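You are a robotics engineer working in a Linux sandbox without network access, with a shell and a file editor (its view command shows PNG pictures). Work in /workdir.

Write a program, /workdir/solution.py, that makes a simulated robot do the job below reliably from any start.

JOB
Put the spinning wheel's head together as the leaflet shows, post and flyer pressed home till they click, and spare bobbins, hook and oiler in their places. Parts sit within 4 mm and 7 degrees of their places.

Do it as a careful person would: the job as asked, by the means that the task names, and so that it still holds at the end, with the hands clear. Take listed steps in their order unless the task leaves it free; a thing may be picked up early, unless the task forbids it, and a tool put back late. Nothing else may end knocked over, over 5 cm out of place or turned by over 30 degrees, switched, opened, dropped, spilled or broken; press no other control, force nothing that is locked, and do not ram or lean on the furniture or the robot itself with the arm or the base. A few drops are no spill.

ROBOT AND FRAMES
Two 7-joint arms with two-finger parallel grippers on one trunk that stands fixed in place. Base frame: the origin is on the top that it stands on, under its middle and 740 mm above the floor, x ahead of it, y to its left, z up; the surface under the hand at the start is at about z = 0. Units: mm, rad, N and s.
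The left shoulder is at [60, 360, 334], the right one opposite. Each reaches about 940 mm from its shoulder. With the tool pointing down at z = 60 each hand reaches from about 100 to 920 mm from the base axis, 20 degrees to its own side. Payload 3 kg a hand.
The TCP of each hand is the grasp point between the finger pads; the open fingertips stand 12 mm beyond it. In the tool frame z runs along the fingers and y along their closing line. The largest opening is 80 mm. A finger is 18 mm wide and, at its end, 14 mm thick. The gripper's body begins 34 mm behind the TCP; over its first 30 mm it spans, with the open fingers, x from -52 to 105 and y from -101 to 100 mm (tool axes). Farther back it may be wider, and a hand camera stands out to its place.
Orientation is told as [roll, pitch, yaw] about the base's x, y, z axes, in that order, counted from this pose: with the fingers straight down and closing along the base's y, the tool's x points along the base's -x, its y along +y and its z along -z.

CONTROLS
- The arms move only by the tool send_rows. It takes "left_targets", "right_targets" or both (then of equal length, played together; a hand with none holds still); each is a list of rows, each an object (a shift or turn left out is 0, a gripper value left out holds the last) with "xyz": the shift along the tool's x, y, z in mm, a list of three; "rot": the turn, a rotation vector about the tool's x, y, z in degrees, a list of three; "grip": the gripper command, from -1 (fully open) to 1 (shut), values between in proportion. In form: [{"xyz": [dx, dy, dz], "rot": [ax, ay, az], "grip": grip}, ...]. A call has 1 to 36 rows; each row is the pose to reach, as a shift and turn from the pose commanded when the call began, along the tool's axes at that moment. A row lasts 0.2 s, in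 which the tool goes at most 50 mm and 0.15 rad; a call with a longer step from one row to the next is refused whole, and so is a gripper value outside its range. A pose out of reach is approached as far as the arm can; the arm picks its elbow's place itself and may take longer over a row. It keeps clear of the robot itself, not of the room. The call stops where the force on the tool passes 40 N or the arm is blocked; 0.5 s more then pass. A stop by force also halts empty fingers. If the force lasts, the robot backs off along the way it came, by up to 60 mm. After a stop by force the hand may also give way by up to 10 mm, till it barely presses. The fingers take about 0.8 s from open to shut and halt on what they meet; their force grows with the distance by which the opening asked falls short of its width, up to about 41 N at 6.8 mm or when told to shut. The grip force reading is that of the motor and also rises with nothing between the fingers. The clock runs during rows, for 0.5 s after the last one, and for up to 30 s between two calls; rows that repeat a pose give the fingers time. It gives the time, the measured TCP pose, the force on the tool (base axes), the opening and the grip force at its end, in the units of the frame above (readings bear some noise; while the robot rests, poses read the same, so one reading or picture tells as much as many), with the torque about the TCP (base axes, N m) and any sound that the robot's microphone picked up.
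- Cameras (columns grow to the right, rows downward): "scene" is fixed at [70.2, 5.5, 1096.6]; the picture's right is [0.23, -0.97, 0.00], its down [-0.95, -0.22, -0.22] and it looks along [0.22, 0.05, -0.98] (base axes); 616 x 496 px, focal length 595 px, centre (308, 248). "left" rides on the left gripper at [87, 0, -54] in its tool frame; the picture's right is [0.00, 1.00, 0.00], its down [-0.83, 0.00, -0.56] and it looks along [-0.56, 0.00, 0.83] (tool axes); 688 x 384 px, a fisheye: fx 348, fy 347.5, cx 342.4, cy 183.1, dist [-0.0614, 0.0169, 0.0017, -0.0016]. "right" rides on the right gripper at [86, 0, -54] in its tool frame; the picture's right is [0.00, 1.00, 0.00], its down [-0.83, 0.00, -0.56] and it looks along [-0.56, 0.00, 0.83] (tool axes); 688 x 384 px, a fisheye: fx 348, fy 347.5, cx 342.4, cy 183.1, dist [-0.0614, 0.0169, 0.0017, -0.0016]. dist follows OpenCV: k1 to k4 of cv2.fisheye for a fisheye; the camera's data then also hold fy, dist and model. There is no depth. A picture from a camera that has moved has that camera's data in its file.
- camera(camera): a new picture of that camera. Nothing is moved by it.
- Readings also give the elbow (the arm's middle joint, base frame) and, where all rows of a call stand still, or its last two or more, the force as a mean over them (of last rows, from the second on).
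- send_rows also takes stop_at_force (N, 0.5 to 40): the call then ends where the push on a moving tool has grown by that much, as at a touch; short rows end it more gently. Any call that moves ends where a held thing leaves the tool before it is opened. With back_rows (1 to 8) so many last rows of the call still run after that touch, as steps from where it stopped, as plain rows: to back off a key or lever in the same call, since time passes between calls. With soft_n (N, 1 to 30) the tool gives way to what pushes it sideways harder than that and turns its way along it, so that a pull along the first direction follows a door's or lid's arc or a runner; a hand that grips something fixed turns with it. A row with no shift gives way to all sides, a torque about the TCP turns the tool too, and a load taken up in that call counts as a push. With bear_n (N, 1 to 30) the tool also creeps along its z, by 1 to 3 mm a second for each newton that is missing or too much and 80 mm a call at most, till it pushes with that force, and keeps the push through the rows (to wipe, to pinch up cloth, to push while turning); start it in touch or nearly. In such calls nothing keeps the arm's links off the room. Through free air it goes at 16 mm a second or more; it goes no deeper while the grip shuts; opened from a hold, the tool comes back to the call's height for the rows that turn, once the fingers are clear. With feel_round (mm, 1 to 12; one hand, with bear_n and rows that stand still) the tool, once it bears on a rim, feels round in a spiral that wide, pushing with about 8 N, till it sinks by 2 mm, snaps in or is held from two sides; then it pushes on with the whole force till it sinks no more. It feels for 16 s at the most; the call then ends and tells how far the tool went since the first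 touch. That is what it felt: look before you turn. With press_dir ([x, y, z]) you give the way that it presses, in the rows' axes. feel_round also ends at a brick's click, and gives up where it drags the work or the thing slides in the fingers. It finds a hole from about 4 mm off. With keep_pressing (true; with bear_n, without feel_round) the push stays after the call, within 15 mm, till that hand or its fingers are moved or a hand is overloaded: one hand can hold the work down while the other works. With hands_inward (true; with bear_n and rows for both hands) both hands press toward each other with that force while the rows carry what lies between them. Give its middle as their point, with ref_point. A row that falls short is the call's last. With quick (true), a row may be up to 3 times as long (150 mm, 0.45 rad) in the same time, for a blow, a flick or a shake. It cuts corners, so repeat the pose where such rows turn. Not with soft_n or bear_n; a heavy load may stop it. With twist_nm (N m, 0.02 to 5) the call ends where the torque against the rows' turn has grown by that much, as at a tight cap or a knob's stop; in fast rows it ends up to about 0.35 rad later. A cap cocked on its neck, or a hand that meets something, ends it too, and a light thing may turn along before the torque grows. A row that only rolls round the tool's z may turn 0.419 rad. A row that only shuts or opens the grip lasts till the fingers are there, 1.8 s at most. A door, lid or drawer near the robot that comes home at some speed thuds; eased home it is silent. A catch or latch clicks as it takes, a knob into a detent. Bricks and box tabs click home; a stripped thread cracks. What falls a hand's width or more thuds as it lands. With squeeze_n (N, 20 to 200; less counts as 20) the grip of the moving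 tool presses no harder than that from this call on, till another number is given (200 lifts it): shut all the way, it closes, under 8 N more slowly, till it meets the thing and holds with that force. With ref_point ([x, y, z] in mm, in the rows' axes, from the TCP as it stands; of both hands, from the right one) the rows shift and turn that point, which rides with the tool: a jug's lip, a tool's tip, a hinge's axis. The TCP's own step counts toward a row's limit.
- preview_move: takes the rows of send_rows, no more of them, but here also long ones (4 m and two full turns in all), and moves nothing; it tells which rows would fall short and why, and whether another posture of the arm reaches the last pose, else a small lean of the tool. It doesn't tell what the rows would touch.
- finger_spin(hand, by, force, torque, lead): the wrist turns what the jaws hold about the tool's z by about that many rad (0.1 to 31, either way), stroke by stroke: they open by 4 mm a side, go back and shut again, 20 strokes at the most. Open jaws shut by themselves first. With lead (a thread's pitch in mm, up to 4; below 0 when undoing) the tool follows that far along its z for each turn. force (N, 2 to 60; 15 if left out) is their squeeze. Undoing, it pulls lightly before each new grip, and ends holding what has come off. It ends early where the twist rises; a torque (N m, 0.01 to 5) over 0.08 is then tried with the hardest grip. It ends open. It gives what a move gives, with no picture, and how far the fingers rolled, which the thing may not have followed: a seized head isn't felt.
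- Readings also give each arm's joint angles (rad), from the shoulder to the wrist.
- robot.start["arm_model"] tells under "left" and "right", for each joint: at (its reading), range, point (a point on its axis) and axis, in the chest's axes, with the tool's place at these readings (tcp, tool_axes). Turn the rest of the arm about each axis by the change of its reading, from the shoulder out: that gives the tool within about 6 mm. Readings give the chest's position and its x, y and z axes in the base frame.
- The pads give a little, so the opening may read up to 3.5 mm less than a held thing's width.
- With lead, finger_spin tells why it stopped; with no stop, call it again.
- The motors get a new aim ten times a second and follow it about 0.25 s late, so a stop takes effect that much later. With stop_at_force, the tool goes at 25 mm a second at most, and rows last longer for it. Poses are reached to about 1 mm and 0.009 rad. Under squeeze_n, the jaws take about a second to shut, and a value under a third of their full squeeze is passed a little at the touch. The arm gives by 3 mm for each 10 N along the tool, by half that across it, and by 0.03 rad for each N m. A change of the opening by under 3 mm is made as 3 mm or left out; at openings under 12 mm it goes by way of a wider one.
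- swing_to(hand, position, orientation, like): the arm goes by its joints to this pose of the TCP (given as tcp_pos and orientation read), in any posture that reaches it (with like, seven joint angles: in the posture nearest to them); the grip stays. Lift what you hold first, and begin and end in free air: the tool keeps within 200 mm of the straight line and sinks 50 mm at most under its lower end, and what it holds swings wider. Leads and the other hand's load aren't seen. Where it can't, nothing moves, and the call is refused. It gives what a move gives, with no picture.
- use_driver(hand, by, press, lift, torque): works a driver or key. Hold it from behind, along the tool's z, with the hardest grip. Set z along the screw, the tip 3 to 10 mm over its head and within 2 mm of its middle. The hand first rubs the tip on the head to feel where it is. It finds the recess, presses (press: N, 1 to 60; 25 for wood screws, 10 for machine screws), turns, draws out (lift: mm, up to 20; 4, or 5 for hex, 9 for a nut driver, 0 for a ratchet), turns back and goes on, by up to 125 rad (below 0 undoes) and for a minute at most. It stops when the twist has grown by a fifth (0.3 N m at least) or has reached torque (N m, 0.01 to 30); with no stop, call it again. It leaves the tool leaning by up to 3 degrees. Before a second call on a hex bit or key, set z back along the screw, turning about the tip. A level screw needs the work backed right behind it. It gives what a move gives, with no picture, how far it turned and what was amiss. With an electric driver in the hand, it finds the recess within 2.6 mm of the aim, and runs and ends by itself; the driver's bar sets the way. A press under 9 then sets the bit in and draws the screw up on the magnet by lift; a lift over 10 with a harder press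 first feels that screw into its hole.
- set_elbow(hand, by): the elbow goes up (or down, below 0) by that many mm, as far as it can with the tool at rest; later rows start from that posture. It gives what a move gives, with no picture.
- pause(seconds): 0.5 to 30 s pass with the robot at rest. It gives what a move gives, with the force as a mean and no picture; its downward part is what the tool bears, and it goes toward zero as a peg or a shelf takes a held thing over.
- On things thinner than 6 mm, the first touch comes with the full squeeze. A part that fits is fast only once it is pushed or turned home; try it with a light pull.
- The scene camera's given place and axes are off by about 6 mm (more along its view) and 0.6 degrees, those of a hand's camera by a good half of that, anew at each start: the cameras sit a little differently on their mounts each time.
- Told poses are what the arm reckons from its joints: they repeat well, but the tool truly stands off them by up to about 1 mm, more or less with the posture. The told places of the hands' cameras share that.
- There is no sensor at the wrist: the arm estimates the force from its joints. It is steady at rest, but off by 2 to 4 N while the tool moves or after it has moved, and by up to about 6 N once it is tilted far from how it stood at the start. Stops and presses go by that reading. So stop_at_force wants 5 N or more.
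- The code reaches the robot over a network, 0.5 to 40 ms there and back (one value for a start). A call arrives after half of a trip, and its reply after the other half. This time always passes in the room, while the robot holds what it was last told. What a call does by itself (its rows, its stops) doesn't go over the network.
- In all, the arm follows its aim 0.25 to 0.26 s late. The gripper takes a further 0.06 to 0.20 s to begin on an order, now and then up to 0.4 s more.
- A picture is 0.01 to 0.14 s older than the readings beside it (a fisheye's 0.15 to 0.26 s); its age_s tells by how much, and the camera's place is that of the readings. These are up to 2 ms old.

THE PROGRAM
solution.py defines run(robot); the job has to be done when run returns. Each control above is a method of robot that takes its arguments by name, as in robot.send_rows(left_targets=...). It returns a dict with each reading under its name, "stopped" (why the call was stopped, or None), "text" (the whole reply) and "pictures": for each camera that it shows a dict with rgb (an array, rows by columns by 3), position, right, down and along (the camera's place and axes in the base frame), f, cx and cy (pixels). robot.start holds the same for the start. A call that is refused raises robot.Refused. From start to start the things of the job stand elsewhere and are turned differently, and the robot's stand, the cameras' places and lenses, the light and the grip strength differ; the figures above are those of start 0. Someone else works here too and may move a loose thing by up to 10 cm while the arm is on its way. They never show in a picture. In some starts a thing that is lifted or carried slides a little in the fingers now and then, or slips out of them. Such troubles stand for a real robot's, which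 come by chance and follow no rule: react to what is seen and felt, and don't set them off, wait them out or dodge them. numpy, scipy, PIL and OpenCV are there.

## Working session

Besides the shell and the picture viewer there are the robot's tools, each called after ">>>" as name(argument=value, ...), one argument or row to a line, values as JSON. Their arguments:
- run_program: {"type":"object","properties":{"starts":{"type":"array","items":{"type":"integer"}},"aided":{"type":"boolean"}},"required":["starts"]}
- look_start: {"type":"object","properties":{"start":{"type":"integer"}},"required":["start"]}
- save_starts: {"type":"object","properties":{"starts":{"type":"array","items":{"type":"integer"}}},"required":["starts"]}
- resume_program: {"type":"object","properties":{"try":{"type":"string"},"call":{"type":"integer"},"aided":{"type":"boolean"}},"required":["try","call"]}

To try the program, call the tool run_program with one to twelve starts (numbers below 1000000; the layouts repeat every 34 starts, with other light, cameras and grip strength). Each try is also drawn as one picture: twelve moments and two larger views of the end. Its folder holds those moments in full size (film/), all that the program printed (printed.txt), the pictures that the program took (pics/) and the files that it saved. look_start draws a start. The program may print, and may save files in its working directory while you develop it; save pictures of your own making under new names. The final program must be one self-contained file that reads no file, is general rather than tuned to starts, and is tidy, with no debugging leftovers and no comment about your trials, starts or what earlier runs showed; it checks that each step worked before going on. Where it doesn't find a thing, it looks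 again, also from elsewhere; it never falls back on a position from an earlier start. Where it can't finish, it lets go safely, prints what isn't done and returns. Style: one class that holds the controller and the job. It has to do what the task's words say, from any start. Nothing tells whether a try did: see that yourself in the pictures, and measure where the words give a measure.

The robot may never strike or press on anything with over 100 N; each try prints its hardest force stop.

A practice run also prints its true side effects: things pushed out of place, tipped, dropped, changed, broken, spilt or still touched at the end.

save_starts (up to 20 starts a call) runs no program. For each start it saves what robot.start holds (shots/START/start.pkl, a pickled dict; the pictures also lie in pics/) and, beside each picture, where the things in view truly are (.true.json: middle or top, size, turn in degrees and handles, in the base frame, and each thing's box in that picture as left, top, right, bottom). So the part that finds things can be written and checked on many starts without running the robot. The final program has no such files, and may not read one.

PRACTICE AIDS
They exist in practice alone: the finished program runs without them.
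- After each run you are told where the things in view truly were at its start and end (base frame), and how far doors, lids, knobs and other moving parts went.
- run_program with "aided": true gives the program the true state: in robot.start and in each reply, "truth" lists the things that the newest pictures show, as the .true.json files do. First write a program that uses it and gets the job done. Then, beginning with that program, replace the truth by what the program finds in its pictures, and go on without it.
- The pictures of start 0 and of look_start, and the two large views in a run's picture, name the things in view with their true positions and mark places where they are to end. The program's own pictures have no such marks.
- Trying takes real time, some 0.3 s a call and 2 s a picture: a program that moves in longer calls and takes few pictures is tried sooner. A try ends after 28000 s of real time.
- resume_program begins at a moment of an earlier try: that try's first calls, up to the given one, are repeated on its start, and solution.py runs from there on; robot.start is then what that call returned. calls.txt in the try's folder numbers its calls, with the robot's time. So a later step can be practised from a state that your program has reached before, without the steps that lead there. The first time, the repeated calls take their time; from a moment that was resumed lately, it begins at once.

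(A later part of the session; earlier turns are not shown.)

```bash
cd /workdir/my; cat src/4_arm.py src/5_job.py
```

```text
# ---------------------------------------------------------------- the arms

HANDS = 'left', 'right'
POINTING_DOWN = np.diag([-1.0, 1.0, -1.0])
CAMERA_MOUNT = frame((86.6, 0, -53.9), (-0.5624, 0, 0.8269), Y)

# Link lengths (along, offset, twist in quarter turns) and how each arm counts its joints.
LINKS = (0, 0, 0), (0, 0, -1), (0, 316, 1), (82.5, 0, 1), (-82.5, 384, -1), (0, 0, 1), (88, 207, 1)
JOINT_SIGN = {'left': np.array([-1, 1, -1, -1, -1, -1, -1.0]), 'right': np.array([1, 1, 1, -1, 1, -1, 1.0])}
JOINT_ZERO = np.array([0, 0, 0, 0, 0, np.pi, np.pi])

# Balls (link, x, y, z, radius) that cover the right arm from the shoulder to the wrist; the left is its mirror image.
ARM_BALLS = np.array([
    (0, 0, -65, 0, 60), (0, 0, -25, -60, 60), (0, 0, 0, -120, 60), (0, 0, 0, -170, 60),
    (1, 0, 0, 25, 58), (1, 0, 0, 70, 58), (1, 0, -65, 30, 58), (1, 0, -120, 0, 58), (1, 0, -170, 0, 58),
    (2, 0, 0, -110, 60), (2, 20, 10, -60, 56), (2, 82, 55, 0, 56), (2, 82, 20, 0, 56),
    (3, 0, 0, 20, 56), (3, 0, 0, 55, 56), (3, -45, 35, 25, 56), (3, -82, 70, 0, 58), (3, -82, 110, 0, 58),
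    (4, 0, 0, -225, 58), (4, 0, 45, -180, 48), (4, 0, 80, -135, 34), (4, 0, 85, -95, 36), (4, 0, 85, -55, 40),
    (4, 0, 75, 0, 54), (4, 0, 45, 0, 54),
    (5, 0, 0, 0, 52), (5, 45, 10, 0, 52), (5, 88, 35, 0, 48), (5, 88, -10, 0, 48),
    (6, 0, 0, -160, 47), (6, 0, 0, -135, 47),
    (6, 40, 40, -128, 24), (6, 40, -40, -128, 24), (6, -40, 40, -128, 24), (6, -40, -40, -128, 24)], float)
ARM_LINK = ARM_BALLS[:, 0].astype(int)
MIRROR = {'left': np.where(ARM_LINK[:, None] % 2, (1, 1, -1), (1, -1, 1)), 'right': 1}

HAND_BODY = [box((-21, 21), (-103, 103), (-110, -34), 'robot'), box((-54, -21), (-15, 15), (-82, -43), 'black')]
CAMERA_BODY = [box((73, 104), (-14, 14), (-85, -52), 'black'), box((21, 73), (-8, 8), (-98, -73), 'black')]
HAND_BALLS = np.array(
    [(x, y, -40, 6) for x in (-15, 15) for y in np.linspace(-97, 97, 19)]
    + [(x, y, z, 7) for x in (-15, 15) for y in (-96, 96) for z in (-54, -70)]
    + [(0, y, z, r) for y in np.linspace(-80, 80, 9) for z, r in ((-55, 22), (-88, 27))]
    + [(x, y, z, 5) for x in (-49, -34) for y in (-10, 10) for z in (-48, -62, -77)] + [(-40, 0, -60, 16)]
    + [(x, y, z, 4.5) for x, z in ((75.5, -62.5), (84, -57), (92.5, -52), (98, -59.5), (103, -67.5)) for y in (-10, 0, 10)]
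    + [(89, 0, -69, 16), (68, 0, -79, 9), (50, 0, -86, 9), (32, 0, -92, 12)], float)

HAND_HULL = np.array([(0, y, -70, 42) for y in (-68, -23, 23, 68)] + [(0, y, -8, 24) for y in (-40, 0, 40)]
                     + [(94, 0, -65, 24), (-36, 0, -62, 26)], float)

# The table, the wall behind it, the camera's mast and the arms' feet.
ROOM = ([box((-70, 800), (-3000, 3000), (-100, 0), 'table'), box((745, 900), (-3000, 3000), (-100, 2000), 'wall'),
         rod(0, 75, 50, 'robot'), box((-110, 78), (-30, 30), (70, 105), 'robot'),
         rod(0, 900, 20, 'robot', at=shift(z=95) @ turn(Y, -12))]
        + [rod(0, 300, 60, 'robot', at=shift(60, y)) for y in (-360, 360)]
        + [rod(0, 130, 76, 'robot', at=shift(60, y)) for y in (-360, 360)]
        + [box((-98, 60), (y - 97, y + 97), (0, 110), 'robot') for y in (-360, 360)])
TRUNK = pack([(np.eye(4), ROOM[2:])])


def finger_balls(width):
    section = (3.2, 9, 3), (7, 9, 3), (11, 9, 3), (3.2, 2, 3), (11, 2, 3), (3.2, -4, 3), (11, -4, 3), \
        (14, -11, 4.5), (18, -18, 5), (20, -27, 6.5)
    return np.array([(x * (max(r + 5, 9.2) - r), side * (width / 2 + y), z, r)
                     for side in (-1, 1) for x in (-1, 0, 1) for y, z, r in section])


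def finger_solids(width):
    solids = []
    for side in (np.eye(4), turn(Z, 180)):
        at = side @ shift(y=width / 2)
        solids += [box((-9, 9), (0, 9), (-6, 12), 'black', at=at), box((-9, 9), (9, 14), (-6, 12), 'robot', at=at),
                   box((-11, 11), (-6, 6), (-12, 10), 'robot', at=at @ shift(0, 15, -11) @ turn(X, 32)),
                   box((-11, 11), (12, 27), (-36, -17), 'robot', at=at)]
    return solids


def link_poses(arm, joints):
    """The poses (n, 7, 4, 4) of an arm's links; the last is the tool's."""
    q = np.atleast_2d(joints) * arm.sign + JOINT_ZERO
    cos, sin = np.cos(q)[..., None], np.sin(q)[..., None]
    x, y, z, p = (np.tile(v, (len(q), 1)) for v in (X, Y, Z, arm.shoulder))
    poses = np.zeros((len(q), 7, 4, 4))
    poses[..., 3, 3] = 1
    for i, (along, offset, quarter) in enumerate(LINKS):
        if quarter:
            y, z = quarter * z, -quarter * y
        p = p + along * x + offset * z
        x, y = cos[:, i] * x + sin[:, i] * y, cos[:, i] * y - sin[:, i] * x
        poses[:, i, :3] = np.stack([x, y, z, p], -1)
    return poses


def postures(arm, tools, count=72):
    """All joint sets (n, k, 7) that reach the tool poses, and each one's room to its limits."""
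    def dot(a, b):
        return np.sum(a * b, -1)

    last = np.linspace(arm.low[6], arm.high[6], count + 2)[1:-1] * arm.sign[6] + JOINT_ZERO[6]
    tx, ty, tz, tp = (tools[:, None, :3, i] for i in range(4))
    x6 = np.cos(last)[:, None] * tx - np.sin(last)[:, None] * ty
    wrist = tp - 207 * tz - 88 * x6 - arm.shoulder
    a, b = 384 * 316 - 82.5 ** 2, 82.5 * 700
    sets = []
    with np.errstate(invalid='ignore'):
        q4 = -np.arctan2(b, a) - np.arccos((dot(wrist, wrist) - 316 ** 2 - 384 ** 2 - 2 * 82.5 ** 2) / (2 * np.hypot(a, b)))
        c4, s4 = np.cos(q4)[..., None], np.sin(q4)[..., None]
        across, along = 316 * s4 + 82.5 * c4 - 82.5, 316 * c4 - 82.5 * s4 + 384
        wx, wy = dot(wrist, x6), dot(wrist, -tz)
        for wrist_side in (1, -1):
            q6 = np.arctan2(wx, wy) + wrist_side * np.arccos(along[..., 0] / np.hypot(wx, wy))
            c6, s6 = np.cos(q6)[..., None], np.sin(q6)[..., None]
            y4, x5 = s6 * x6 - c6 * tz, c6 * x6 + s6 * tz
            x4 = (wrist - along * y4) / across
            q5 = np.arctan2(-dot(x5, np.cross(x4, y4)), dot(x5, x4))
            x3, z3 = c4 * x4 - s4 * y4, s4 * x4 + c4 * y4
            for lean in (1, -1):
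                q2, q1 = lean * np.arccos(z3[..., 2]), np.arctan2(lean * z3[..., 1], lean * z3[..., 0])
                ahead = x3[..., 0] * np.cos(q1) + x3[..., 1] * np.sin(q1)
                q3 = np.arctan2(x3[..., 1] * np.cos(q1) - x3[..., 0] * np.sin(q1), ahead * np.cos(q2) - x3[..., 2] * np.sin(q2))
                sets.append(np.stack([q1, q2, q3, q4, q5, q6, np.broadcast_to(last, q1.shape)], -1))
    middle = (arm.low + arm.high) / 2
    joints = ((np.concatenate(sets, 1) - JOINT_ZERO) * arm.sign - middle + np.pi) % (2 * np.pi) - np.pi + middle
    room = np.minimum(joints - arm.low, arm.high - joints).min(-1)
    return joints, np.nan_to_num(room, nan=-1.0)


def apart(a, b):
    """How far two postures are from each other."""
    return np.linalg.norm((a - b) * (1.0, 1.0, 0.8, 0.8, 0.4, 0.4, 0.25), axis=-1)


def strain(arm, joints):
    """How awkward postures are: near a limit, stretched out, or with the elbow far round."""
    room = np.minimum(joints - arm.low, arm.high - joints)
    return (np.sum(np.maximum(0.45 - room, 0) ** 2, -1) * 12 + 6 * np.maximum(1.2 - joints[..., 3], 0) ** 2
            + 0.15 * joints[..., 2] ** 2 + 0.12 * joints[..., 4] ** 2 + 0.1 * joints[..., 0] ** 2)


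def jacobian(arm, links):
    """How the tool moves with each joint; a turn counts as the way of a point 300 mm out."""
    axes = links[..., :3, 2] * arm.sign[:, None]
    return np.swapaxes(np.concatenate([np.cross(axes, links[..., 6:, :3, 3] - links[..., :3, 3]), 300 * axes], -1), -1, -2)


def follow(arm, joints, tools):
    """The joint sets by which an arm runs through tool poses with least motion, or None."""
    q, path = np.array(joints, float), []
    for goal in tools:
        for _ in range(8):
            links = link_poses(arm, q)[0]
            error = np.r_[goal[:3, 3] - links[6, :3, 3],
                          300 * Rotation.from_matrix(goal[:3, :3] @ links[6, :3, :3].T).as_rotvec()]
            if np.abs(error).max() < 0.3:
                break
            J = jacobian(arm, links)
            q = q + np.clip(J.T @ np.linalg.solve(J @ J.T + 25 * np.eye(6), error), -0.3, 0.3)
        else:
            return None
        path.append(q)


def relax(arm, joints):
    """The least awkward posture near the given one that holds the tool in the same pose."""
    tool = link_poses(arm, joints)[:, 6]
    q, room = (a[0] for a in postures(arm, tool, 500))
    near = (room > 0.02) & (np.abs(q - joints).max(1) < 0.3)
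    return q[near][np.argmin(strain(arm, q[near]))] if near.any() else joints


def arm_balls(hand, links):
    """Centres (n, m, 3) of an arm's balls, from its link poses."""
    at = links[:, ARM_LINK]
    return np.einsum('nmij,mj->nmi', at[..., :3, :3], ARM_BALLS[:, 1:4] * MIRROR[hand]) + at[..., :3, 3]


def ball_gaps(centres, radii, others, other_radii):
    """Least gap between two sets of balls, for each of n postures."""
    spans = np.linalg.norm(centres[:, :, None] - others[:, None], axis=-1)
    return (spans - radii[:, None] - other_radii).min((1, 2))


def shortened(chain, advance):
    """A chain of postures without its first one and without those that can be skipped."""
    way = []
    while len(chain) > 1:
        chain = chain[next(k for k in range(len(chain) - 1, 0, -1) if k == 1 or advance(chain[0], chain[k]) is chain[k]):]
        way.append(chain[0])
    return way


def subdivide(poses, step=15.0, degrees=5.0):
    """Poses in short steps along straight lines through the given ones, the first left out."""
    fine = []
    for A, B in zip(poses, poses[1:]):
        change = untwist(inverse(A) @ B)
        count = int(max(np.linalg.norm(change[:3]) / step, np.degrees(np.linalg.norm(change[3:])) / degrees)) + 1
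        fine += [A @ twist(change * (i + 1) / count) for i in range(count)]
    return fine
# ---------------------------------------------------------------- the job

MOUNT_SIGMA = np.array([3, 3, 3, 0.006, 0.006, 0.006])
TOOL_SIGMA = np.array([0.4, 0.4, 0.4, 0.0008, 0.0008, 0.0008])
TABLE = (0, 730), (-1000, 1200)
SWEEP = (('left', 700, 180), ('left', 350, 180), ('left', 100, 0), ('left', 520, 0),
         ('right', -420, 180), ('right', -60, 180), ('right', -250, 0))
SEEN, SURE = 0.3, 0.3
LEAD_IN = 28.0
FALLS = 0, 7, 14
PROBES = [[(0, 0)], [(0, 0)], 1.3 * ANY_ROLL[::4, :2, 0], 2.6 * ANY_ROLL[::2, :2, 0]]
RESTING = np.array([0.0, -0.5, -1.2, 2.05, -0.5, 1.4, -0.8])
TIGHTEST_ELBOW = 3.0

# A station is a path of tool poses, with the arm's posture at each of them.
Station = namedtuple('Station', 'arm path joints cost index')


class Setback(Exception):
    """A step did not work."""


class NoPlan(Setback):
    """A step could not be planned."""


class Job:
    def __init__(self, robot):
        self.robot = robot
        self.random = np.random.default_rng(0)
        self.mount = {camera: np.eye(4) for camera in HANDS + ('scene',)}
        self.table_tint = {}
        self.at = {}
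        self.on = {}
        self.clicked = False
        self.setbacks = 0
        self.lost_at = np.array([350.0, 0, 0])
        self.keep_out = []
        self.top = TABLE
        self.first_base = None
        self.arms = {}
        for hand in HANDS:
            model = robot.start['arm_model'][hand]
            low, high = np.array(model['range']).T
            high[3] = min(high[3], TIGHTEST_ELBOW)
            self.arms[hand] = SimpleNamespace(
                hand=hand, sign=JOINT_SIGN[hand], low=low, high=high, shoulder=np.add(model['point'][0], robot.start['chest position']),
                aim=None, load=None, hold=None, grip=None, way_out=[], watching=False)
        self.note(robot.start)

    # ------------------------------------------------------------ the controls

    def note(self, reply):
        """Take over the readings of a reply."""
        self.reply = reply
        self.clicked |= any(sound in str(reply.get('heard')) for sound in ('snap', 'click'))
        for hand, arm in self.arms.items():
            arm.tool = shift(*reply[hand + '_tcp_pos'])
            arm.tool[:3, :3] = Rotation.from_euler('xyz', reply[hand + '_orientation']).as_matrix() @ POINTING_DOWN
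            arm.joints = np.array(reply[hand + '_joint angles'])
            arm.width = reply[hand + '_gripper_width']
            arm.force = np.array(reply.get(hand + '_mean force', reply[hand + '_wrist_force']))
            if arm.aim is None:
                arm.aim = arm.tool
        for arm in self.arms.values():
            dropped = f'({arm.hand} hand): the held thing left' in str(reply.get('stopped'))
            if arm.load and (dropped or arm.width < max(arm.hold.width - 6, 0.4 * arm.hold.width)):
                name, arm.load, self.lost_at = arm.load, None, spot(arm.tool)
                for each in self.arms.values():
                    each.aim = each.tool
                raise Setback(f'the {name} slipped out of the fingers')

    def other(self, arm):
        return self.arms[HANDS[arm.hand == 'left']]

    def send(self, arm, poses, step=30.0, **options):
        """Run the tool along straight lines through the poses; tell why it stopped early, if it did."""
        poses = subdivide([arm.aim] + list(poses), step, 7.0)
        for i in range(0, len(poses), 35):
            changes = [untwist(inverse(arm.aim) @ T) for T in poses[i:i + 35]]
            rows = [{'xyz': c[:3].tolist(), 'rot': np.degrees(c[3:]).tolist()} for c in changes + changes[-1:]]
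            self.note(self.robot.send_rows(**{arm.hand + '_targets': rows}, **options))
            arm.aim = poses[i:i + 35][-1]
            if self.reply['stopped'] or np.linalg.norm(spot(arm.aim) - spot(arm.tool)) > 16:
                arm.aim = arm.tool
                return self.reply['stopped'] or 'fell short'
        return None

    def jaws(self, arm, width, **options):
        self.note(self.robot.send_rows(**{arm.hand + '_targets': [{'grip': 1 - width / 40}] * 2}, **options))

    def swing(self, arm, joints, halvings=2):
        """Go to a posture by the joints; a refused swing is tried in halves."""
        tool = link_poses(arm, joints)[0, 6]
        try:
            self.note(self.robot.swing_to(
                hand=arm.hand, position=spot(tool).tolist(), like=joints.tolist(),
                orientation=Rotation.from_matrix(tool[:3, :3] @ POINTING_DOWN).as_euler('xyz').tolist()))
        except self.robot.Refused:
            if not halvings:
                raise
            self.swing(arm, (arm.joints + joints) / 2, halvings - 1)
            self.swing(arm, joints, halvings - 1)
        arm.aim = arm.tool
        if self.reply['stopped'] or np.linalg.norm(spot(tool) - spot(arm.tool)) > 8:
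            raise Setback(f'the {arm.hand} arm was stopped on its way')

    # ------------------------------------------------------------ keeping clear

    def obstacles(self, without=(), more=(), room=ROOM):
        things = [(T, MODELS[name].solids) for name, T in self.at.items() if name not in without]
        return pack([(np.eye(4), room + self.keep_out), *things, *more])

    def tool_balls(self, width, load=None, grip=None):
        """Balls in the tool's frame that cover the hand and what it holds."""
        balls = [HAND_BALLS, finger_balls(width)]
        if load:
            held = fill(MODELS[load].solids, 9)
            balls.append(np.c_[carry(grip, held[:, :3]), held[:, 3]])
        return np.vstack(balls)

    def hull(self, arm, links, extra=np.zeros((0, 4))):
        """Coarse balls of a whole arm with its hand: centres for each posture, and radii."""
        hand = np.vstack([HAND_HULL, extra])
        return np.concatenate([arm_balls(arm.hand, links), carry(links[:, 6], hand[:, :3])], 1), np.r_[ARM_BALLS[:, 4], hand[:, 3]]

    def arm_gaps(self, arm, links, solids, partner=None, extra=np.zeros((0, 4))):
        """Least gap of an arm's links to the things, to itself and to the other arm in the postures `partner`."""
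        centres, radii = self.hull(arm, links, extra)
        link = np.r_[ARM_LINK, np.full(len(radii) - len(ARM_LINK), 7)]
        moving, upper, lower = (link > 1) & (link < 7), link < 3, link > 4
        gaps = np.minimum(clearance(solids, centres[:, moving], radii[moving]),
                          ball_gaps(centres[:, upper], radii[upper], centres[:, lower], radii[lower]) - 8)
        hand = np.vstack([HAND_BALLS[::2], finger_balls(30)[::7]])
        gaps = np.minimum(gaps, clearance(TRUNK, carry(links[:, 6], hand[:, :3]), hand[:, 3], 62) - max(22 - 7 * self.setbacks, 0))
        gaps = np.minimum(gaps, clearance(TRUNK, centres[:, moving & lower], radii[moving & lower], 52) - 12)
        forearm = (link == 4) & (np.r_[ARM_BALLS[:, 3], np.zeros(len(radii) - len(ARM_LINK))] < -100)
        gaps = np.minimum(gaps, 15 + ball_gaps(centres[:, forearm], radii[forearm], centres[:, link == 7], radii[link == 7]))
        if partner is not None:
            for others in self.hull(self.other(arm), link_poses(self.other(arm), partner))[0]:
                gaps = np.minimum(gaps, ball_gaps(centres, radii, others[None], radii[:len(others)]) - 27)
        return gaps

    def screen(self, arm, paths, costs, balls, solids, margin):
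        """The costs of tool paths (n, k, 4, 4): endless where the hand would touch something or cannot reach."""
        costs = np.array(costs, float)
        for k in reversed(range(paths.shape[1])):
            live = np.flatnonzero(np.isfinite(costs))
            gap = clearance(solids, carry(paths[live, k], balls[:, :3]), balls[:, 3], margin + 10)
            costs[live] += np.where(gap > margin, 3 / paths.shape[1] * (1 - (gap - margin) / 10) ** 2, np.inf)
        for k in {0, paths.shape[1] - 1}:
            live = np.flatnonzero(np.isfinite(costs))
            q, room = postures(arm, paths[live, k], 36)
            costs[live] += 0.15 * np.where(room > 0.04, strain(arm, q), np.inf).min(1)
        return costs

    def stations(self, arm, paths, costs, balls, solids, margin=2.0, partner=RESTING):
        """The clear and reachable ones among tool paths, the best first; after setbacks the order is shaken up."""
        costs = self.screen(arm, paths, costs, balls, solids, margin) + 0.7 * self.setbacks * self.random.random(len(paths))
        live, middle, rated = np.flatnonzero(np.isfinite(costs)), (2 * paths.shape[1]) // 3, []
        q, room = postures(arm, paths[live, middle])
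        awkward = np.where(room > 0.06, strain(arm, q), np.inf)
        for _ in range(4 if len(paths) > 100 else 8):
            rows = np.flatnonzero(np.isfinite(awkward).any(1))
            if not len(rows):
                break
            index = np.argmin(awkward[rows], 1)
            trial = q[rows, index]
            gap = self.arm_gaps(arm, link_poses(arm, trial), solids, partner)
            rating = (costs[live[rows]] + awkward[rows, index] + 2 * (1 - gap / 40) ** 2
                      + 0.2 * apart(trial, arm.joints))
            rated += [(rating[i], live[rows[i]], trial[i]) for i in np.flatnonzero(gap > 7)]
            awkward[rows] = np.where(np.abs(q[rows] - trial[:, None]).max(-1) < 0.3, np.inf, awkward[rows])
        done = []
        for cost, i, trial in sorted(rated, key=lambda r: r[0])[:30]:
            if all(i != k or (len(paths) < 8 and apart(trial, q) > 0.35) for k, q in done):
                joints = self.run_through(arm, paths[i], middle, trial, solids, partner)
                if joints is not None:
                    done.append((i, trial))
                    yield Station(arm, paths[i], joints, cost, i)

    def run_through(self, arm, path, middle, joints, solids, partner):
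        """The postures in which an arm runs clear along a path, by way of the given one at its middle pose; or None."""
        for q in (relax(arm, joints), joints):
            legs = {middle: q[None]}
            for k in (*range(middle + 1, len(path)), *range(middle - 1, -1, -1)):
                last = k + np.sign(middle - k)
                legs[k] = follow(arm, legs[last][-1], subdivide(path[[last, k]], 25))
                if legs[k] is None:
                    break
            else:
                if self.at_ease(arm, np.vstack(list(legs.values())), solids, partner):
                    return np.array([legs[k][-1] for k in range(len(path))])
        return None

    def at_ease(self, arm, way, solids, partner):
        """Whether postures keep off the joints' limits, off those in which the arm locks, and off the things."""
        links = link_poses(arm, way)
        return (np.minimum(way - arm.low, arm.high - way).min() > 0.04 and np.linalg.svd(jacobian(arm, links))[1].min() > 30
                and self.arm_gaps(arm, links, solids, partner).min() > 5)

    def passage(self, arm, ends, care):
        """A function that tells how far the way between two postures is clear; it asks for less room near a route's ends."""
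        other, balls = self.other(arm), self.tool_balls(arm.width, arm.load, arm.grip)
        solids = self.obstacles(more=[(other.tool @ other.grip, MODELS[other.load].solids)] if other.load else [])
        extra = balls[len(HAND_BALLS) + len(finger_balls(0)):][::6] + (0, 0, 0, 8)

        def measure(joints):
            links = link_poses(arm, joints)
            centres = carry(links[:, 6], balls[:, :3])
            return np.c_[clearance(solids, centres, balls[:, 3]), self.arm_gaps(arm, links, solids, other.joints, extra),
                         (centres[..., 2] - balls[:, 3]).min(1)], spot(links[:, 6])

        end_gaps, end_tips = measure(ends)

        def advance(a, b):
            marks = carry(link_poses(arm, np.linspace(a, b, 7))[:, 6], [(0, 0, -250), (110, 100, 0), (-110, -100, 0)])
            line = np.linspace(a, b, int(np.linalg.norm(np.diff(marks, axis=0), axis=-1).sum(0).max() / 16) + 3)
            for i in range(1, len(line), 12):
                gaps, tips = measure(line[i:i + 12])
                away = np.linalg.norm(tips[:, None] - end_tips, axis=-1)[..., None]
                needed = (end_gaps - (2, 2, 10) + care * away * (0.15, 0.05, 0.25)).min(1)
                clear = (gaps > np.minimum(needed, (12, 6, 20) + care * np.array((16, 12, 110)))).all(1)
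                if not clear.all():
                    return line[i + np.argmin(clear) - 1]
            return b

        return advance

    def route(self, arm, goal):
        """Postures that lead clear of everything toward the goal, and whether they get there; a tree of them is grown from either end."""
        ends = np.array([arm.joints, goal])
        trees = [[[end]] for end in ends]
        for trial in range(400):
            if trial % 100 == 0:
                advance = self.passage(arm, ends, 1 - trial / 350)
                if advance(arm.joints, goal) is goal:
                    return [goal], True
            side = trial % 2 if trial < 40 else int(self.random.random() * sum(map(len, trees)) < len(trees[0]))
            if trial < 8 or self.random.random() < 0.6:
                chain = trees[side][0 if trial < 8 else self.random.integers(len(trees[side]))]
                tool, stray = link_poses(arm, chain[-1])[0, 6], min(trial // 2 / 6, 1) * self.random.normal(0, (50, 50, 50, 0.2, 0.2, 0.3))
                way = follow(arm, chain[-1], subdivide([tool, shift(z=150 if trial < 8 else 60) @ tool @ twist(stray)], 80, 20))
                target = chain[-1] if way is None else way[-1] + self.random.normal(0, 0.04 * (trial > 8), 7)
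            else:
                target = self.random.dirichlet((1, 1, 0.4)) @ [*ends, RESTING] + self.random.normal(0, 0.2 + trial / 500, 7)
                target[1] -= 0.3
                chain = min(trees[side], key=lambda chain: apart(chain[-1], target) + 0.2 * len(chain))
            target = np.clip(target, arm.low + 0.06, arm.high - 0.06)
            node = advance(chain[-1], target)
            if apart(node, chain[-1]) > 0.06:
                chain = chain + [node if node is target else 0.8 * node + 0.2 * chain[-1]]
                trees[side].append(chain)
                for other in sorted(trees[1 - side], key=lambda other: apart(other[-1], node) - self.random.random())[:2]:
                    if advance(chain[-1], other[-1]) is other[-1]:
                        return shortened((chain + other[::-1])[::1 - 2 * side], advance), True
        return shortened(min(trees[0], key=lambda chain: apart(chain[-1], goal)), advance), False

    def travel(self, arm, way):
        """Swing through postures, in pieces that each keep the tool near a straight line."""
        for goal in way:
            start, arm.watching = arm.joints, False
            for count in range(1, 9):
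                tips = spot(link_poses(arm, np.linspace(start, goal, 4 * count + 1))[:, 6])
                pieces = np.array([tips[4 * i:4 * i + 5] for i in range(count)])
                chords = np.linspace(pieces[:, 0], pieces[:, 4], 5, axis=1)
                sinks = pieces[:, [0, 4], 2].min(1) - pieces[..., 2].min(1)
                if np.linalg.norm(pieces - chords, axis=-1).max() < 110 and sinks.max() < 30:
                    break
            for joints in np.linspace(start, goal, count + 1)[1:]:
                self.swing(arm, joints)

    def park(self, arm):
        """Take an arm as near to its resting posture as it can get; tell whether it got there."""
        way, arrives = self.route(arm, RESTING) if np.abs(arm.joints - RESTING).max() > 0.25 else ([], True)
        self.travel(arm, way)
        return arrives

    def make_room(self, arm):
        """Park an arm; where the other one bars its way, the two give way in turn."""
        for _ in range(3):
            if self.park(arm):
                return
            self.park(self.other(arm))

    def go(self, station, beside=False):
        """Bring an arm to the start of a station; the other arm makes room unless it works beside it."""
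        arm, other = station.arm, self.other(station.arm)
        if not beside:
            way = np.vstack([np.linspace(arm.joints, station.joints[0], 8), station.joints])
            if ball_gaps(*self.hull(arm, link_poses(arm, way)), *self.hull(other, link_poses(other, other.joints))).min() < 90:
                self.make_room(other)
        way, arrives = self.route(arm, station.joints[0])
        if not arrives and not beside and np.abs(other.joints - RESTING).max() > 0.25:
            self.make_room(other)
            way, arrives = self.route(arm, station.joints[0])
        try:
            self.travel(arm, way if arrives else [])
        except self.robot.Refused:
            return False
        return arrives

    def reach(self, stations, beside=False, width=None):
        """Go to the first of the stations that there is a way to, with the jaws at a width."""
        for station in islice(stations, 4):
            if width is not None and abs(station.arm.width - width) > 3:
                self.jaws(station.arm, width)
            if self.go(station, beside):
                return station
        raise NoPlan('there is no clear way there')
```

```bash
cd /workdir/my; cat src/6_see.py src/6_tfind.py
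```

```text
    # ------------------------------------------------------------ seeing

    def snap(self, camera):
        """Take a picture, and keep with it how the hands stood."""
        view = read_picture(self.robot.camera(camera=camera)['pictures'][camera])
        view.camera, view.tint = camera, tints(view.rgb)
        if camera not in self.table_tint:
            self.table_tint[camera] = table_tint(view.rgb)
        if camera in HANDS:
            self.arms[camera].tool = view.told @ inverse(CAMERA_MOUNT)
        view.tools = {hand: arm.tool for hand, arm in self.arms.items()}
        view.holds = {hand: (arm.width, arm.load, arm.grip) for hand, arm in self.arms.items()}
        view.links = {hand: link_poses(arm, arm.joints) for hand, arm in self.arms.items()}
        return view

    def bodies(self, view, without=()):
        """The solids that may hide something in a view, in lists with their poses."""
        placed = [(np.eye(4), ROOM[2:])] + [(T, MODELS[name].solids) for name, T in self.at.items() if name not in without]
        for hand, (width, load, grip) in view.holds.items():
            if 'fingers' not in without:
                placed.append((view.tools[hand], HAND_BODY + finger_solids(width + 1)))
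            if load and load not in without:
                placed.append((view.tools[hand] @ grip, MODELS[load].solids))
            if hand != view.camera:
                placed.append((view.tools[hand], CAMERA_BODY))
                placed += [(shift(*c), [rod(-r, r, r, 'robot')]) for c, r in zip(arm_balls(hand, view.links[hand])[0], ARM_BALLS[:, 4])]
        return placed

    def viewpoints(self, arms, points, distance, without=(), unlike=(), facing=None, partner=RESTING, beside=None):
        """Stations from which a hand's camera sees the points, from another side than the views `unlike`."""
        middle = points.mean(0)
        sides = [Z] + [spot(turn(Z, a + e) @ turn(Y, e), Z) for e in (20, 38, 56, 72) for a in range(0, 360, 30)]
        eyes = np.array([frame(middle + d * side, -side, X + 0.01 * Y) @ turn(Z, roll) @ turn(X, -3)
                         for d in (distance, 1.3 * distance) for side in sides for roll in range(0, 360, 45)])
        tools = eyes @ inverse(CAMERA_MOUNT)
        lean = angle(tools[:, :3, 2], -Z)
        eyes, tools, lean = eyes[lean < 62], tools[lean < 62], lean[lean < 62]
        sight = spot(eyes) - middle
        costs = (lean / 60) ** 2 + 3 * (np.linalg.norm(sight, axis=1) / distance - 1)
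        costs += (angle(sight, Z) / 49 if facing is None else angle(sight, facing) / 30) ** 2
        for view in unlike:
            costs += 3 * np.maximum(1 - angle(sight, spot(view.told) - middle) / 45, 0)
            costs += 1.5 * np.maximum(1 - angle(tools[:, :3, 0], view.tools['left' if view.camera == 'scene' else view.camera][:3, 0]) / 100, 0)
        seen = carry(inverse(eyes), points)
        across, down = (np.degrees(np.arctan2(seen[..., i], seen[..., 2])) for i in (0, 1))
        costs += 8 * np.mean((np.abs(across) > 48) | (down < -26) | (down > 15), 1)
        covers = self.obstacles(without, [(beside.tool, HAND_BODY + CAMERA_BODY + finger_solids(beside.width))] if beside else [])
        places, index = np.unique(spot(eyes).round(), axis=0, return_inverse=True)
        costs += 8 * np.array([hidden(covers, eye, points, 6).mean() for eye in places])[index.ravel()]
        return merge(*(self.stations(arm, tools[:, None], costs, self.tool_balls(arm.width, arm.load, arm.grip),
                                     self.obstacles(), 25, partner) for arm in arms), key=lambda station: station.cost)

    def eye(self, view):
        return view.told @ self.mount[view.camera]

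    def traced(self, view, eye, model, T, blockers, spacing=1.5):
        """The visible outline of a model at a pose: points in the camera's axes, pixels, normals, runs, weights."""
        to_camera = inverse(eye) @ T
        origin = spot(inverse(to_camera))
        middle = np.mean([s.pose[:3, 3] for s in model.solids], 0)
        line = outline(model, origin, spacing * np.linalg.norm(origin - middle) / view.focal[0])
        seen = carry(to_camera, line.points)
        pixels, normals = drawn(view, seen, line.outward @ to_camera[:3, :3].T, line.along @ to_camera[:3, :3].T)
        keep = in_picture(view, pixels) & (seen[:, 2] > 10)
        cores = [s._replace(half=s.half - 0.3 * s.fillet) for s in model.solids]
        keep[keep] = ~hidden(pack([(np.eye(4), cores)]), origin, line.points[keep], 2.5)
        keep[keep] = ~hidden(blockers, eye[:3, 3], carry(T, line.points[keep]), 2.5)
        return SimpleNamespace(points=line.points[keep], seen=seen[keep], pixels=pixels[keep], normals=normals[keep],
                               outward=line.outward[keep], along=line.along[keep], run=line.run[keep], weight=line.weight[keep])

    def fit(self, items, views, reaches=(5, 3, 2, 1.5), calibrate=False):
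        """Move the items until their outlines lie on the edges in the views, and tell in each how well they do."""
        cameras = sorted({view.camera for view in views}) if calibrate else []
        holders = [item.hand for item in items if item.hand]
        sigma = [item.sigma for item in items] + [MOUNT_SIGMA] * len(cameras)
        sigma += [TOOL_SIGMA * (len(views) > 1 and view.camera not in holders) * (1 + len(holders)) for view in views]
        sigma = np.maximum(np.concatenate(sigma), 1e-6)
        state = np.zeros(len(sigma))
        state[6 * len(items):6 * (len(items) + len(cameras))] = np.ravel([untwist(self.mount[c]) for c in cameras])
        starts = [item.pose for item in items]
        for reach in reaches:
            rows, misses, weights, owners = [], [], [], []
            self.dbg = []  #DBG
            for v, view in enumerate(views):
                wobble = 6 * (len(items) + len(cameras) + v)
                for i, item in enumerate(items):
                    rides = item.hand == view.camera
                    eye = self.eye(view) @ (np.eye(4) if rides else twist(state[wobble:wobble + 6]))
                    holder = view.tools[item.hand] if item.hand else np.eye(4)
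                    line = self.traced(view, eye, item.model, holder @ item.pose, pack(self.bodies(view, item.names)))
                    if len(line.run) < 8:
                        continue
                    miss, clear = nearest_edges(view, line.pixels, line.normals, line.run, reach)
                    slope = np.stack([np.sum((project(view, line.seen + 0.1 * a) - line.pixels) * line.normals, 1)
                                      for a in (X, Y, Z)], 1) / 0.1
                    J = np.zeros((len(miss), len(state)))
                    to_axes = inverse(holder @ item.axes) @ eye
                    push = slope @ to_axes[:3, :3].T
                    J[:, 6 * i:6 * i + 6] = np.c_[push, np.cross(carry(to_axes, line.seen), push)]
                    by_camera = -np.c_[slope, np.cross(line.seen, slope)]
                    if not rides:
                        J[:, wobble:wobble + 6] = by_camera
                    if calibrate:
                        k = 6 * (len(items) + cameras.index(view.camera))
                        J[:, k:k + 6] = by_camera
                    rows.append(J)
                    misses.append(miss)
                    nearness = 1 if item.focus is None else 2 / (1 + np.sum((line.points - item.focus) ** 2, 1) / 30 ** 2)
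                    weights.append(np.c_[line.weight * nearness, clear])
                    owners.append(np.full((len(miss), 2), (i, v)))
                    self.dbg.append((v, i, line, miss, clear, slope))  #DBG
            if not rows:
                for item in items:
                    item.support = item.count = item.evidence = 0
                return
            J, miss, weight, owner = (np.concatenate(a) for a in (rows, misses, weights, owners))
            change = np.zeros(len(state))
            for scale in (0.8 * reach, 0.5 * reach, 0.35 * reach, 0.3 * reach):
                w = 0.25 * weight.prod(1) / (1 + ((miss - J @ change) / scale) ** 2) ** 2
                normal = (J.T * w) @ J + np.diag(sigma ** -2)
                change = np.linalg.solve(normal, (J.T * w) @ miss - state / sigma ** 2)
            state += change
            for i, item in enumerate(items):
                item.pose = item.axes @ twist(state[6 * i:6 * i + 6]) @ inverse(item.axes) @ starts[i]
            for c, camera in enumerate(cameras):
                self.mount[camera] = twist(state[6 * (len(items) + c):][:6])
        on_edge = weight.prod(1) * (np.abs(miss - J @ change) < 1.0)
        for i, item in enumerate(items):
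            mine = owner[:, 0] == i
            hits, counts = (np.bincount(owner[mine, 1], values[mine], len(views)) for values in (on_edge, weight[:, 0]))
            item.count, item.support, item.evidence = counts.sum(), hits.sum() / max(counts.sum(), 1), np.mean((hits + 15) / (counts + 30))
    # ------------------------------------------------------------ finding

    def group(self, name):
        return [name] + [part for part, (carrier, _) in self.on.items() if carrier == name]

    def model_of(self, name, parts=None):
        """The model of a thing with all that it carries, or with some of those parts."""
        parts = self.group(name)[1:] if parts is None else parts
        return combined([(np.eye(4), MODELS[name])] + [(self.on[part][1], MODELS[part]) for part in parts])

    def move(self, name, pose):
        """Note a new pose of a thing, and with it those of the parts that it carries."""
        self.at[name] = pose
        self.at.update({part: pose @ self.on[part][1] for part in self.group(name)[1:]})

    def forget(self, name):
        for thing in self.group(name):
            self.at.pop(thing, None)

    def points_of(self, name):
        return carry(self.at[name], fill(MODELS[name].solids, 30)[:, :3])

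    def overhead(self, views, masks, grid, stuff, z):
        """For each view a map of how much the spots at a height look like a stuff, and one of how well it shows them."""
        maps = []
        for view, mask in zip(views, masks):
            points = (spot(inverse(self.eye(view)), (0, 0, z)) + grid @ self.eye(view)[:2, :3]).astype(np.float32)
            pixels = project(view, points)
            tint = sample(np.dstack([view.tint - self.table_tint[view.camera], mask.astype(np.float32)]), pixels)
            weight = in_picture(view, pixels) * (1 - tint[..., 2]) * view.focal[0] ** 2 / np.sum(points ** 2, -1)
            maps.append((likeness(tint[..., :2], stuff), np.minimum(weight, 2)))
        return np.float32(maps).swapaxes(0, 1)

    def matches(self, name, views, area, level, without):
        """Where in an area the colours in the views best match a thing that rests at a level: scores, rests and poses."""
        model = self.model_of(name)
        size = np.ptp(fill(model.solids, 9)[:, :3], axis=0).max() + 18
        cell = float(np.clip(size / 30, 3, 8))
        grid, found = chart(area, cell), []
        if not grid.size:
            return found
        masks = [silhouettes(view, self.eye(view), self.bodies(view, without) + [(np.eye(4), self.keep_out)]) for view in views]
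        for tilt, roll in RESTS[name]:
            rest = resting(model, tilt, roll)
            layers = template(model, rest, cell)
            maps = [self.overhead(views, masks, grid, stuff, level + z) for stuff, z, _, _ in layers]
            maps = [np.sum(like * weight, 0) / (weight.sum(0) + 0.08) for like, weight in maps]
            is_round = tilt % 180 == 0 and all(s.round for s in model.solids)
            for yaw in (0,) if is_round else range(0, 360, 6 if size > 200 else 12):
                score = 0
                for (_, _, points, weights), like in zip(layers, maps):
                    cells = np.rint(points @ turn(Z, yaw)[:2, :2].T / cell).astype(int)
                    span = np.abs(cells).max()
                    kernel = np.zeros((2 * span + 1,) * 2, np.float32)
                    np.add.at(kernel, tuple((cells + span).T), weights)
                    score = score + cv2.filter2D(like, -1, kernel, borderType=cv2.BORDER_CONSTANT)
                peaks = np.argwhere((score == cv2.dilate(score, np.ones((9, 9)))) & (score > 0.1))
                found += [(score[i, k], (tilt, roll, level), shift(*grid[i, k], level) @ turn(Z, yaw) @ rest) for i, k in peaks]
        return found

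    def guesses(self, name, views, area):
        """Likely poses of a thing, each with its score and with whether it is raised: a part may lie on the base or a board."""
        group, model = self.group(name), self.model_of(name)
        inner = fill(model.solids, 9)[:, :3]
        size = np.ptp(inner, axis=0).max() + 18
        tops = [top for top in TOPS if top in self.at and name in PARTS]
        found = self.matches(name, views, area, 0, group)
        for top in tops:
            near = np.array([np.clip(span, *limits) for span, limits in zip(around(self.points_of(top), size / 2), area)])
            found += [match for share in (0.5, 1) for match in self.matches(name, views, near, share * TOPS[top], group + tops)]
        ground = pack([(self.at[top], MODELS[top].solids) for top in tops])
        known, kept = self.obstacles(group if name in PARTS else self.at), []
        for score, rest, T in sorted(found, key=lambda match: -match[0])[:900]:
            rivals = [np.linalg.norm(carry(T, inner) - points, axis=1).max() for _, other, points, _ in kept if other == rest]
            if len(rivals) < (3 if rest[2] else 4) and min(rivals, default=size) > 0.45 * size:
                pose = settled(model, T, ground) if rest[2] else T
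                rise = spot(pose, middle_of(model))[2] - spot(T, middle_of(model))[2]
                on_table = all(low + 15 < v < high - 15 for v, (low, high) in zip(spot(pose, middle_of(model)), self.top))
                if on_table and -0.8 * rest[2] <= rise < 14 and distances(known, carry(pose, inner)).min() > -3:
                    kept.append((score, rest, carry(T, inner), pose))
        return [(score, pose, rest[2] > 0) for score, rest, _, pose in kept if score > 0.5 * kept[0][0]]

    def find(self, name, views, area=None, expected=()):
        """The poses in which some views may show a thing with what it carries, as matched items, the best first."""
        model, items = self.model_of(name), []
        guesses = self.guesses(name, views, area or self.top)
        guesses += [(1.3 * guesses[0][0] if guesses else 0.4, pose, raised) for pose, raised in expected]
        for score, T, raised in guesses:
            middle = spot(T, middle_of(model))
            item = sought(self.group(name), model, T, (8, 8, 2 * raised, 3 * raised, 3 * raised, 8), shift(*middle))
            shown = self.showing(middle, views)
            blur = 6 * shown[-1].focal[0] / np.linalg.norm(spot(shown[-1].told) - middle) * (1 if name in PARTS else 2)
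            self.fit([item], shown, np.geomspace(max(blur, 3), 1.8, 5))
            item.rating = np.sqrt(score) * item.support * item.count / (item.count + 25) * (1 - 0.1 * raised)
            item.raised = raised
            items.append(item)
        return sorted((item for item in items if item.rating > 0.12), key=lambda item: -item.rating)

    def glimpse(self, name, views):
        """Note the best match for a thing, if there is a fair one."""
        for item in self.find(name, views)[:1]:
            if item.rating > 0.15:
                self.move(name, item.pose)
        return name in self.at

    def showing(self, point, views):
        """The three views that show a point largest."""
        def size(view):
            seen = spot(inverse(self.eye(view)), point)
            return in_picture(view, project(view, seen), 10) * view.focal[0] / np.linalg.norm(seen)
        return sorted(views, key=size)[-3:]

    def calibrate(self, views):
        """Match the large things and the cameras' places on their mounts together."""
        names = [*TOPS, 'red bobbin', 'green bobbin']
        items = [sought([name], MODELS[name], self.at[name], (15, 15, 0, 0, 0, 3), shift(*spot(self.at[name]))) for name in names]
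        self.fit(items, views, (12, 8, 5, 3, 2, 1.5), calibrate=True)
        for name, item in zip(TOPS, items):
            self.move(name, item.pose)

    def map_table(self, views):
        """Find how far the table reaches, and fence off the leaflets and whatever else is not of this job."""
        cell, self.keep_out = 10, []
        grid = chart(TABLE, cell)
        masks = [silhouettes(view, self.eye(view), self.bodies(view)) for view in views]
        like, weight = self.overhead(views, masks, grid, 'table', 0)
        bare = np.max(like * (weight > 0.05), 0) > 0.5
        sides = grid[0, ndimage.binary_opening(bare, np.ones((5, 3))).any(0), 1]
        self.top = TABLE[0], (sides.min(), sides.max() + cell)
        other = ~bare & (weight.max(0) > 0.1) & (grid[..., 1] > sides.min()) & (grid[..., 1] < sides.max() - 30)
        paper = np.max(self.overhead(views, masks, grid, 'paper', 0)[0] * (weight > 0.05), 0) > 0.5
        sheets, count = ndimage.label(ndimage.binary_opening(ndimage.binary_closing(other & paper, np.ones((3, 3))), np.ones((3, 3))))
        for label in range(1, count + 1):
            sheet = sheets == label
            columns = np.flatnonzero(sheet.any(0))
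            x, y = grid[np.argmax(sheet[:, columns], 0), columns].T
            if len(columns) > 15 and np.median(x) > 350:
                slope, offset = theilslopes(x, y)[:2]
                ends = np.array([(offset + slope * v - cell, v, 0) for v in y[np.abs(x - offset - slope * y) < 2 * cell][[0, -1]]])
                self.keep_out += easel(frame(ends.mean(0), Z, (1, -slope, 0)), np.linalg.norm(ends[1] - ends[0]) + 3 * cell)
        things = self.obstacles(room=ROOM[2:])
        other &= distances(things, np.c_[grid.reshape(-1, 2), np.full(other.size, 10)]).min(1).reshape(other.shape) > 15
        blobs, _ = ndimage.label(ndimage.uniform_filter((other & (grid[..., 0] > 100)).astype(float), 8) > 0.72)
        for label in np.flatnonzero(np.bincount(blobs.ravel()) > 75)[1:]:
            middle, (length, width), yaw = cv2.minAreaRect(grid[blobs == label])
            self.keep_out.append(slab(length + 70, width + 70, 105, 'other', at=shift(*middle) @ turn(Z, yaw)))
        self.dbg_map = bare, other, paper  #DBG

    def sweep(self, second=False):
        """Views from high above all along the table; a second sweep takes them from other places."""
        views = []
        for hand, y, roll in SWEEP:
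            arm = self.arms[hand]
            options = [(ahead, up, more) for ahead in (0, 40, 80) for up in (0, 50) for more in (0, 20, -20)]
            tools = np.array([frame((330 + ahead + 50 * second, y + 120 * second, 470 + up), -Z, Y) @ turn(Z, roll + more)
                              for ahead, up, more in options]) @ inverse(CAMERA_MOUNT)
            costs = np.abs(options) @ (1 / 40, 1 / 50, 1 / 10)
            with suppress(Setback):
                if not arm.load:
                    self.reach(self.stations(arm, tools[:, None], costs, self.tool_balls(arm.width), self.obstacles(), 20))
                    views.append(self.snap(hand))
        return views + [self.snap('scene')]

    def look(self, points, distance, unlike=(), arms=None, without=()):
        """A view of some points from a free hand."""
        arms = arms or [arm for arm in self.arms.values() if not arm.load]
        return self.snap(self.reach(self.viewpoints(arms, points, distance, without, unlike)).arm.hand)

    def survey(self):
        """Find all things, and learn how the cameras sit."""
        self.on = {part: (board, T) for board, seats in SEATS.items() for part, T in seats.items()}
        self.keep_out = [box((0, 800), (-2000, 2000), (0, 170), 'other'), box((470, 800), (-2000, 2000), (0, 280), 'other')]
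        views, unknown = [], self.keep_out
        for second in (False, True):
            self.keep_out = unknown
            views += self.sweep(second)
            self.keep_out = []
            if all([name in self.at or self.glimpse(name, views) for name in TOPS]):
                break
        else:
            raise Setback('the base or a board is not to be seen')
        self.calibrate(views)
        self.map_table(views)
        loose = [name for name in PARTS if name not in self.on]
        for name in loose:
            self.glimpse(name, views)
        for hand, board in (('right', 'bobbin board'), ('left', 'spindle board')):
            close = []
            for name in ('base', board, 'base'):
                with suppress(Setback):
                    close.append(self.look(self.points_of(name), 250, close, [self.arms[hand]], self.group(name)))
            views += close
        self.calibrate(views)
        self.map_table(views)
        for name in loose:
            with suppress(Setback):
                self.locate(name, views)

    def inspect(self, name, item, views):
        """Look at a match from close by, from up to three sides; give the best match there, and add the views to the others."""
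        close = []
        for count in range(3):
            self.move(name, item.pose)
            points = self.points_of(name)
            with suppress(Setback):
                close.append(self.look(points, 200 if name in PARTS else 300, close, without=self.group(name)))
            self.forget(name)
            if close:
                item = next(iter(self.find(name, close, around(points, 30), [(item.pose, item.raised)])), None)
            if not item or (count and not 0.6 * SURE < item.rating < SURE) or (item.rating > 1.4 * SURE and not item.raised):
                break
        views += close
        return item

    def locate(self, name, views=()):
        """Find a thing and make sure of it from close by, going on to further views until it is found."""
        expected = [(self.at[name], name in PARTS)] if name in self.at and not views else []
        last = spot(self.at[name]) if name in self.at else self.lost_at
        if name in PARTS and not views and np.linalg.norm(last - spot(self.at['base'], mouth(name))) < 170:
            expected += [(self.place_of(name) @ short_of(name, mm), True) for mm in range(0, PARTS[name].entry if name in ON_AXLE else 1, 10)]
        self.on.pop(name, None)
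        self.forget(name)
        views, tried, best = list(views), [], None
        for attempt in range(5):
            if attempt > 2:
                views += self.sweep(attempt > 3)
            elif attempt or not views:
                with suppress(Setback):
                    views.append(self.look(last * (1, 1, 0) + (110 + 50 * attempt) * np.array([X, Y, -X, -Y]), 330 + 50 * attempt, views[-2:]))
            for item in self.find(name, views, None, expected)[:2] if views else ():
                middle = spot(item.pose, middle_of(item.model))
                if all(np.linalg.norm(middle - other) > 25 for other in tried) and (item.rating > 0.2 or attempt > 1):
                    tried.append(middle)
                    item = self.inspect(name, item, views)
                    if item and (not best or item.rating > best.rating):
                        best = item
                    if best and best.rating > SURE:
                        break
            if best and best.rating > SURE - 0.025 * attempt:
                return self.move(name, best.pose)
        if name in TOPS:
            self.move(name, expected[0][0])
        raise Setback(f'the {name} is not to be found')
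```

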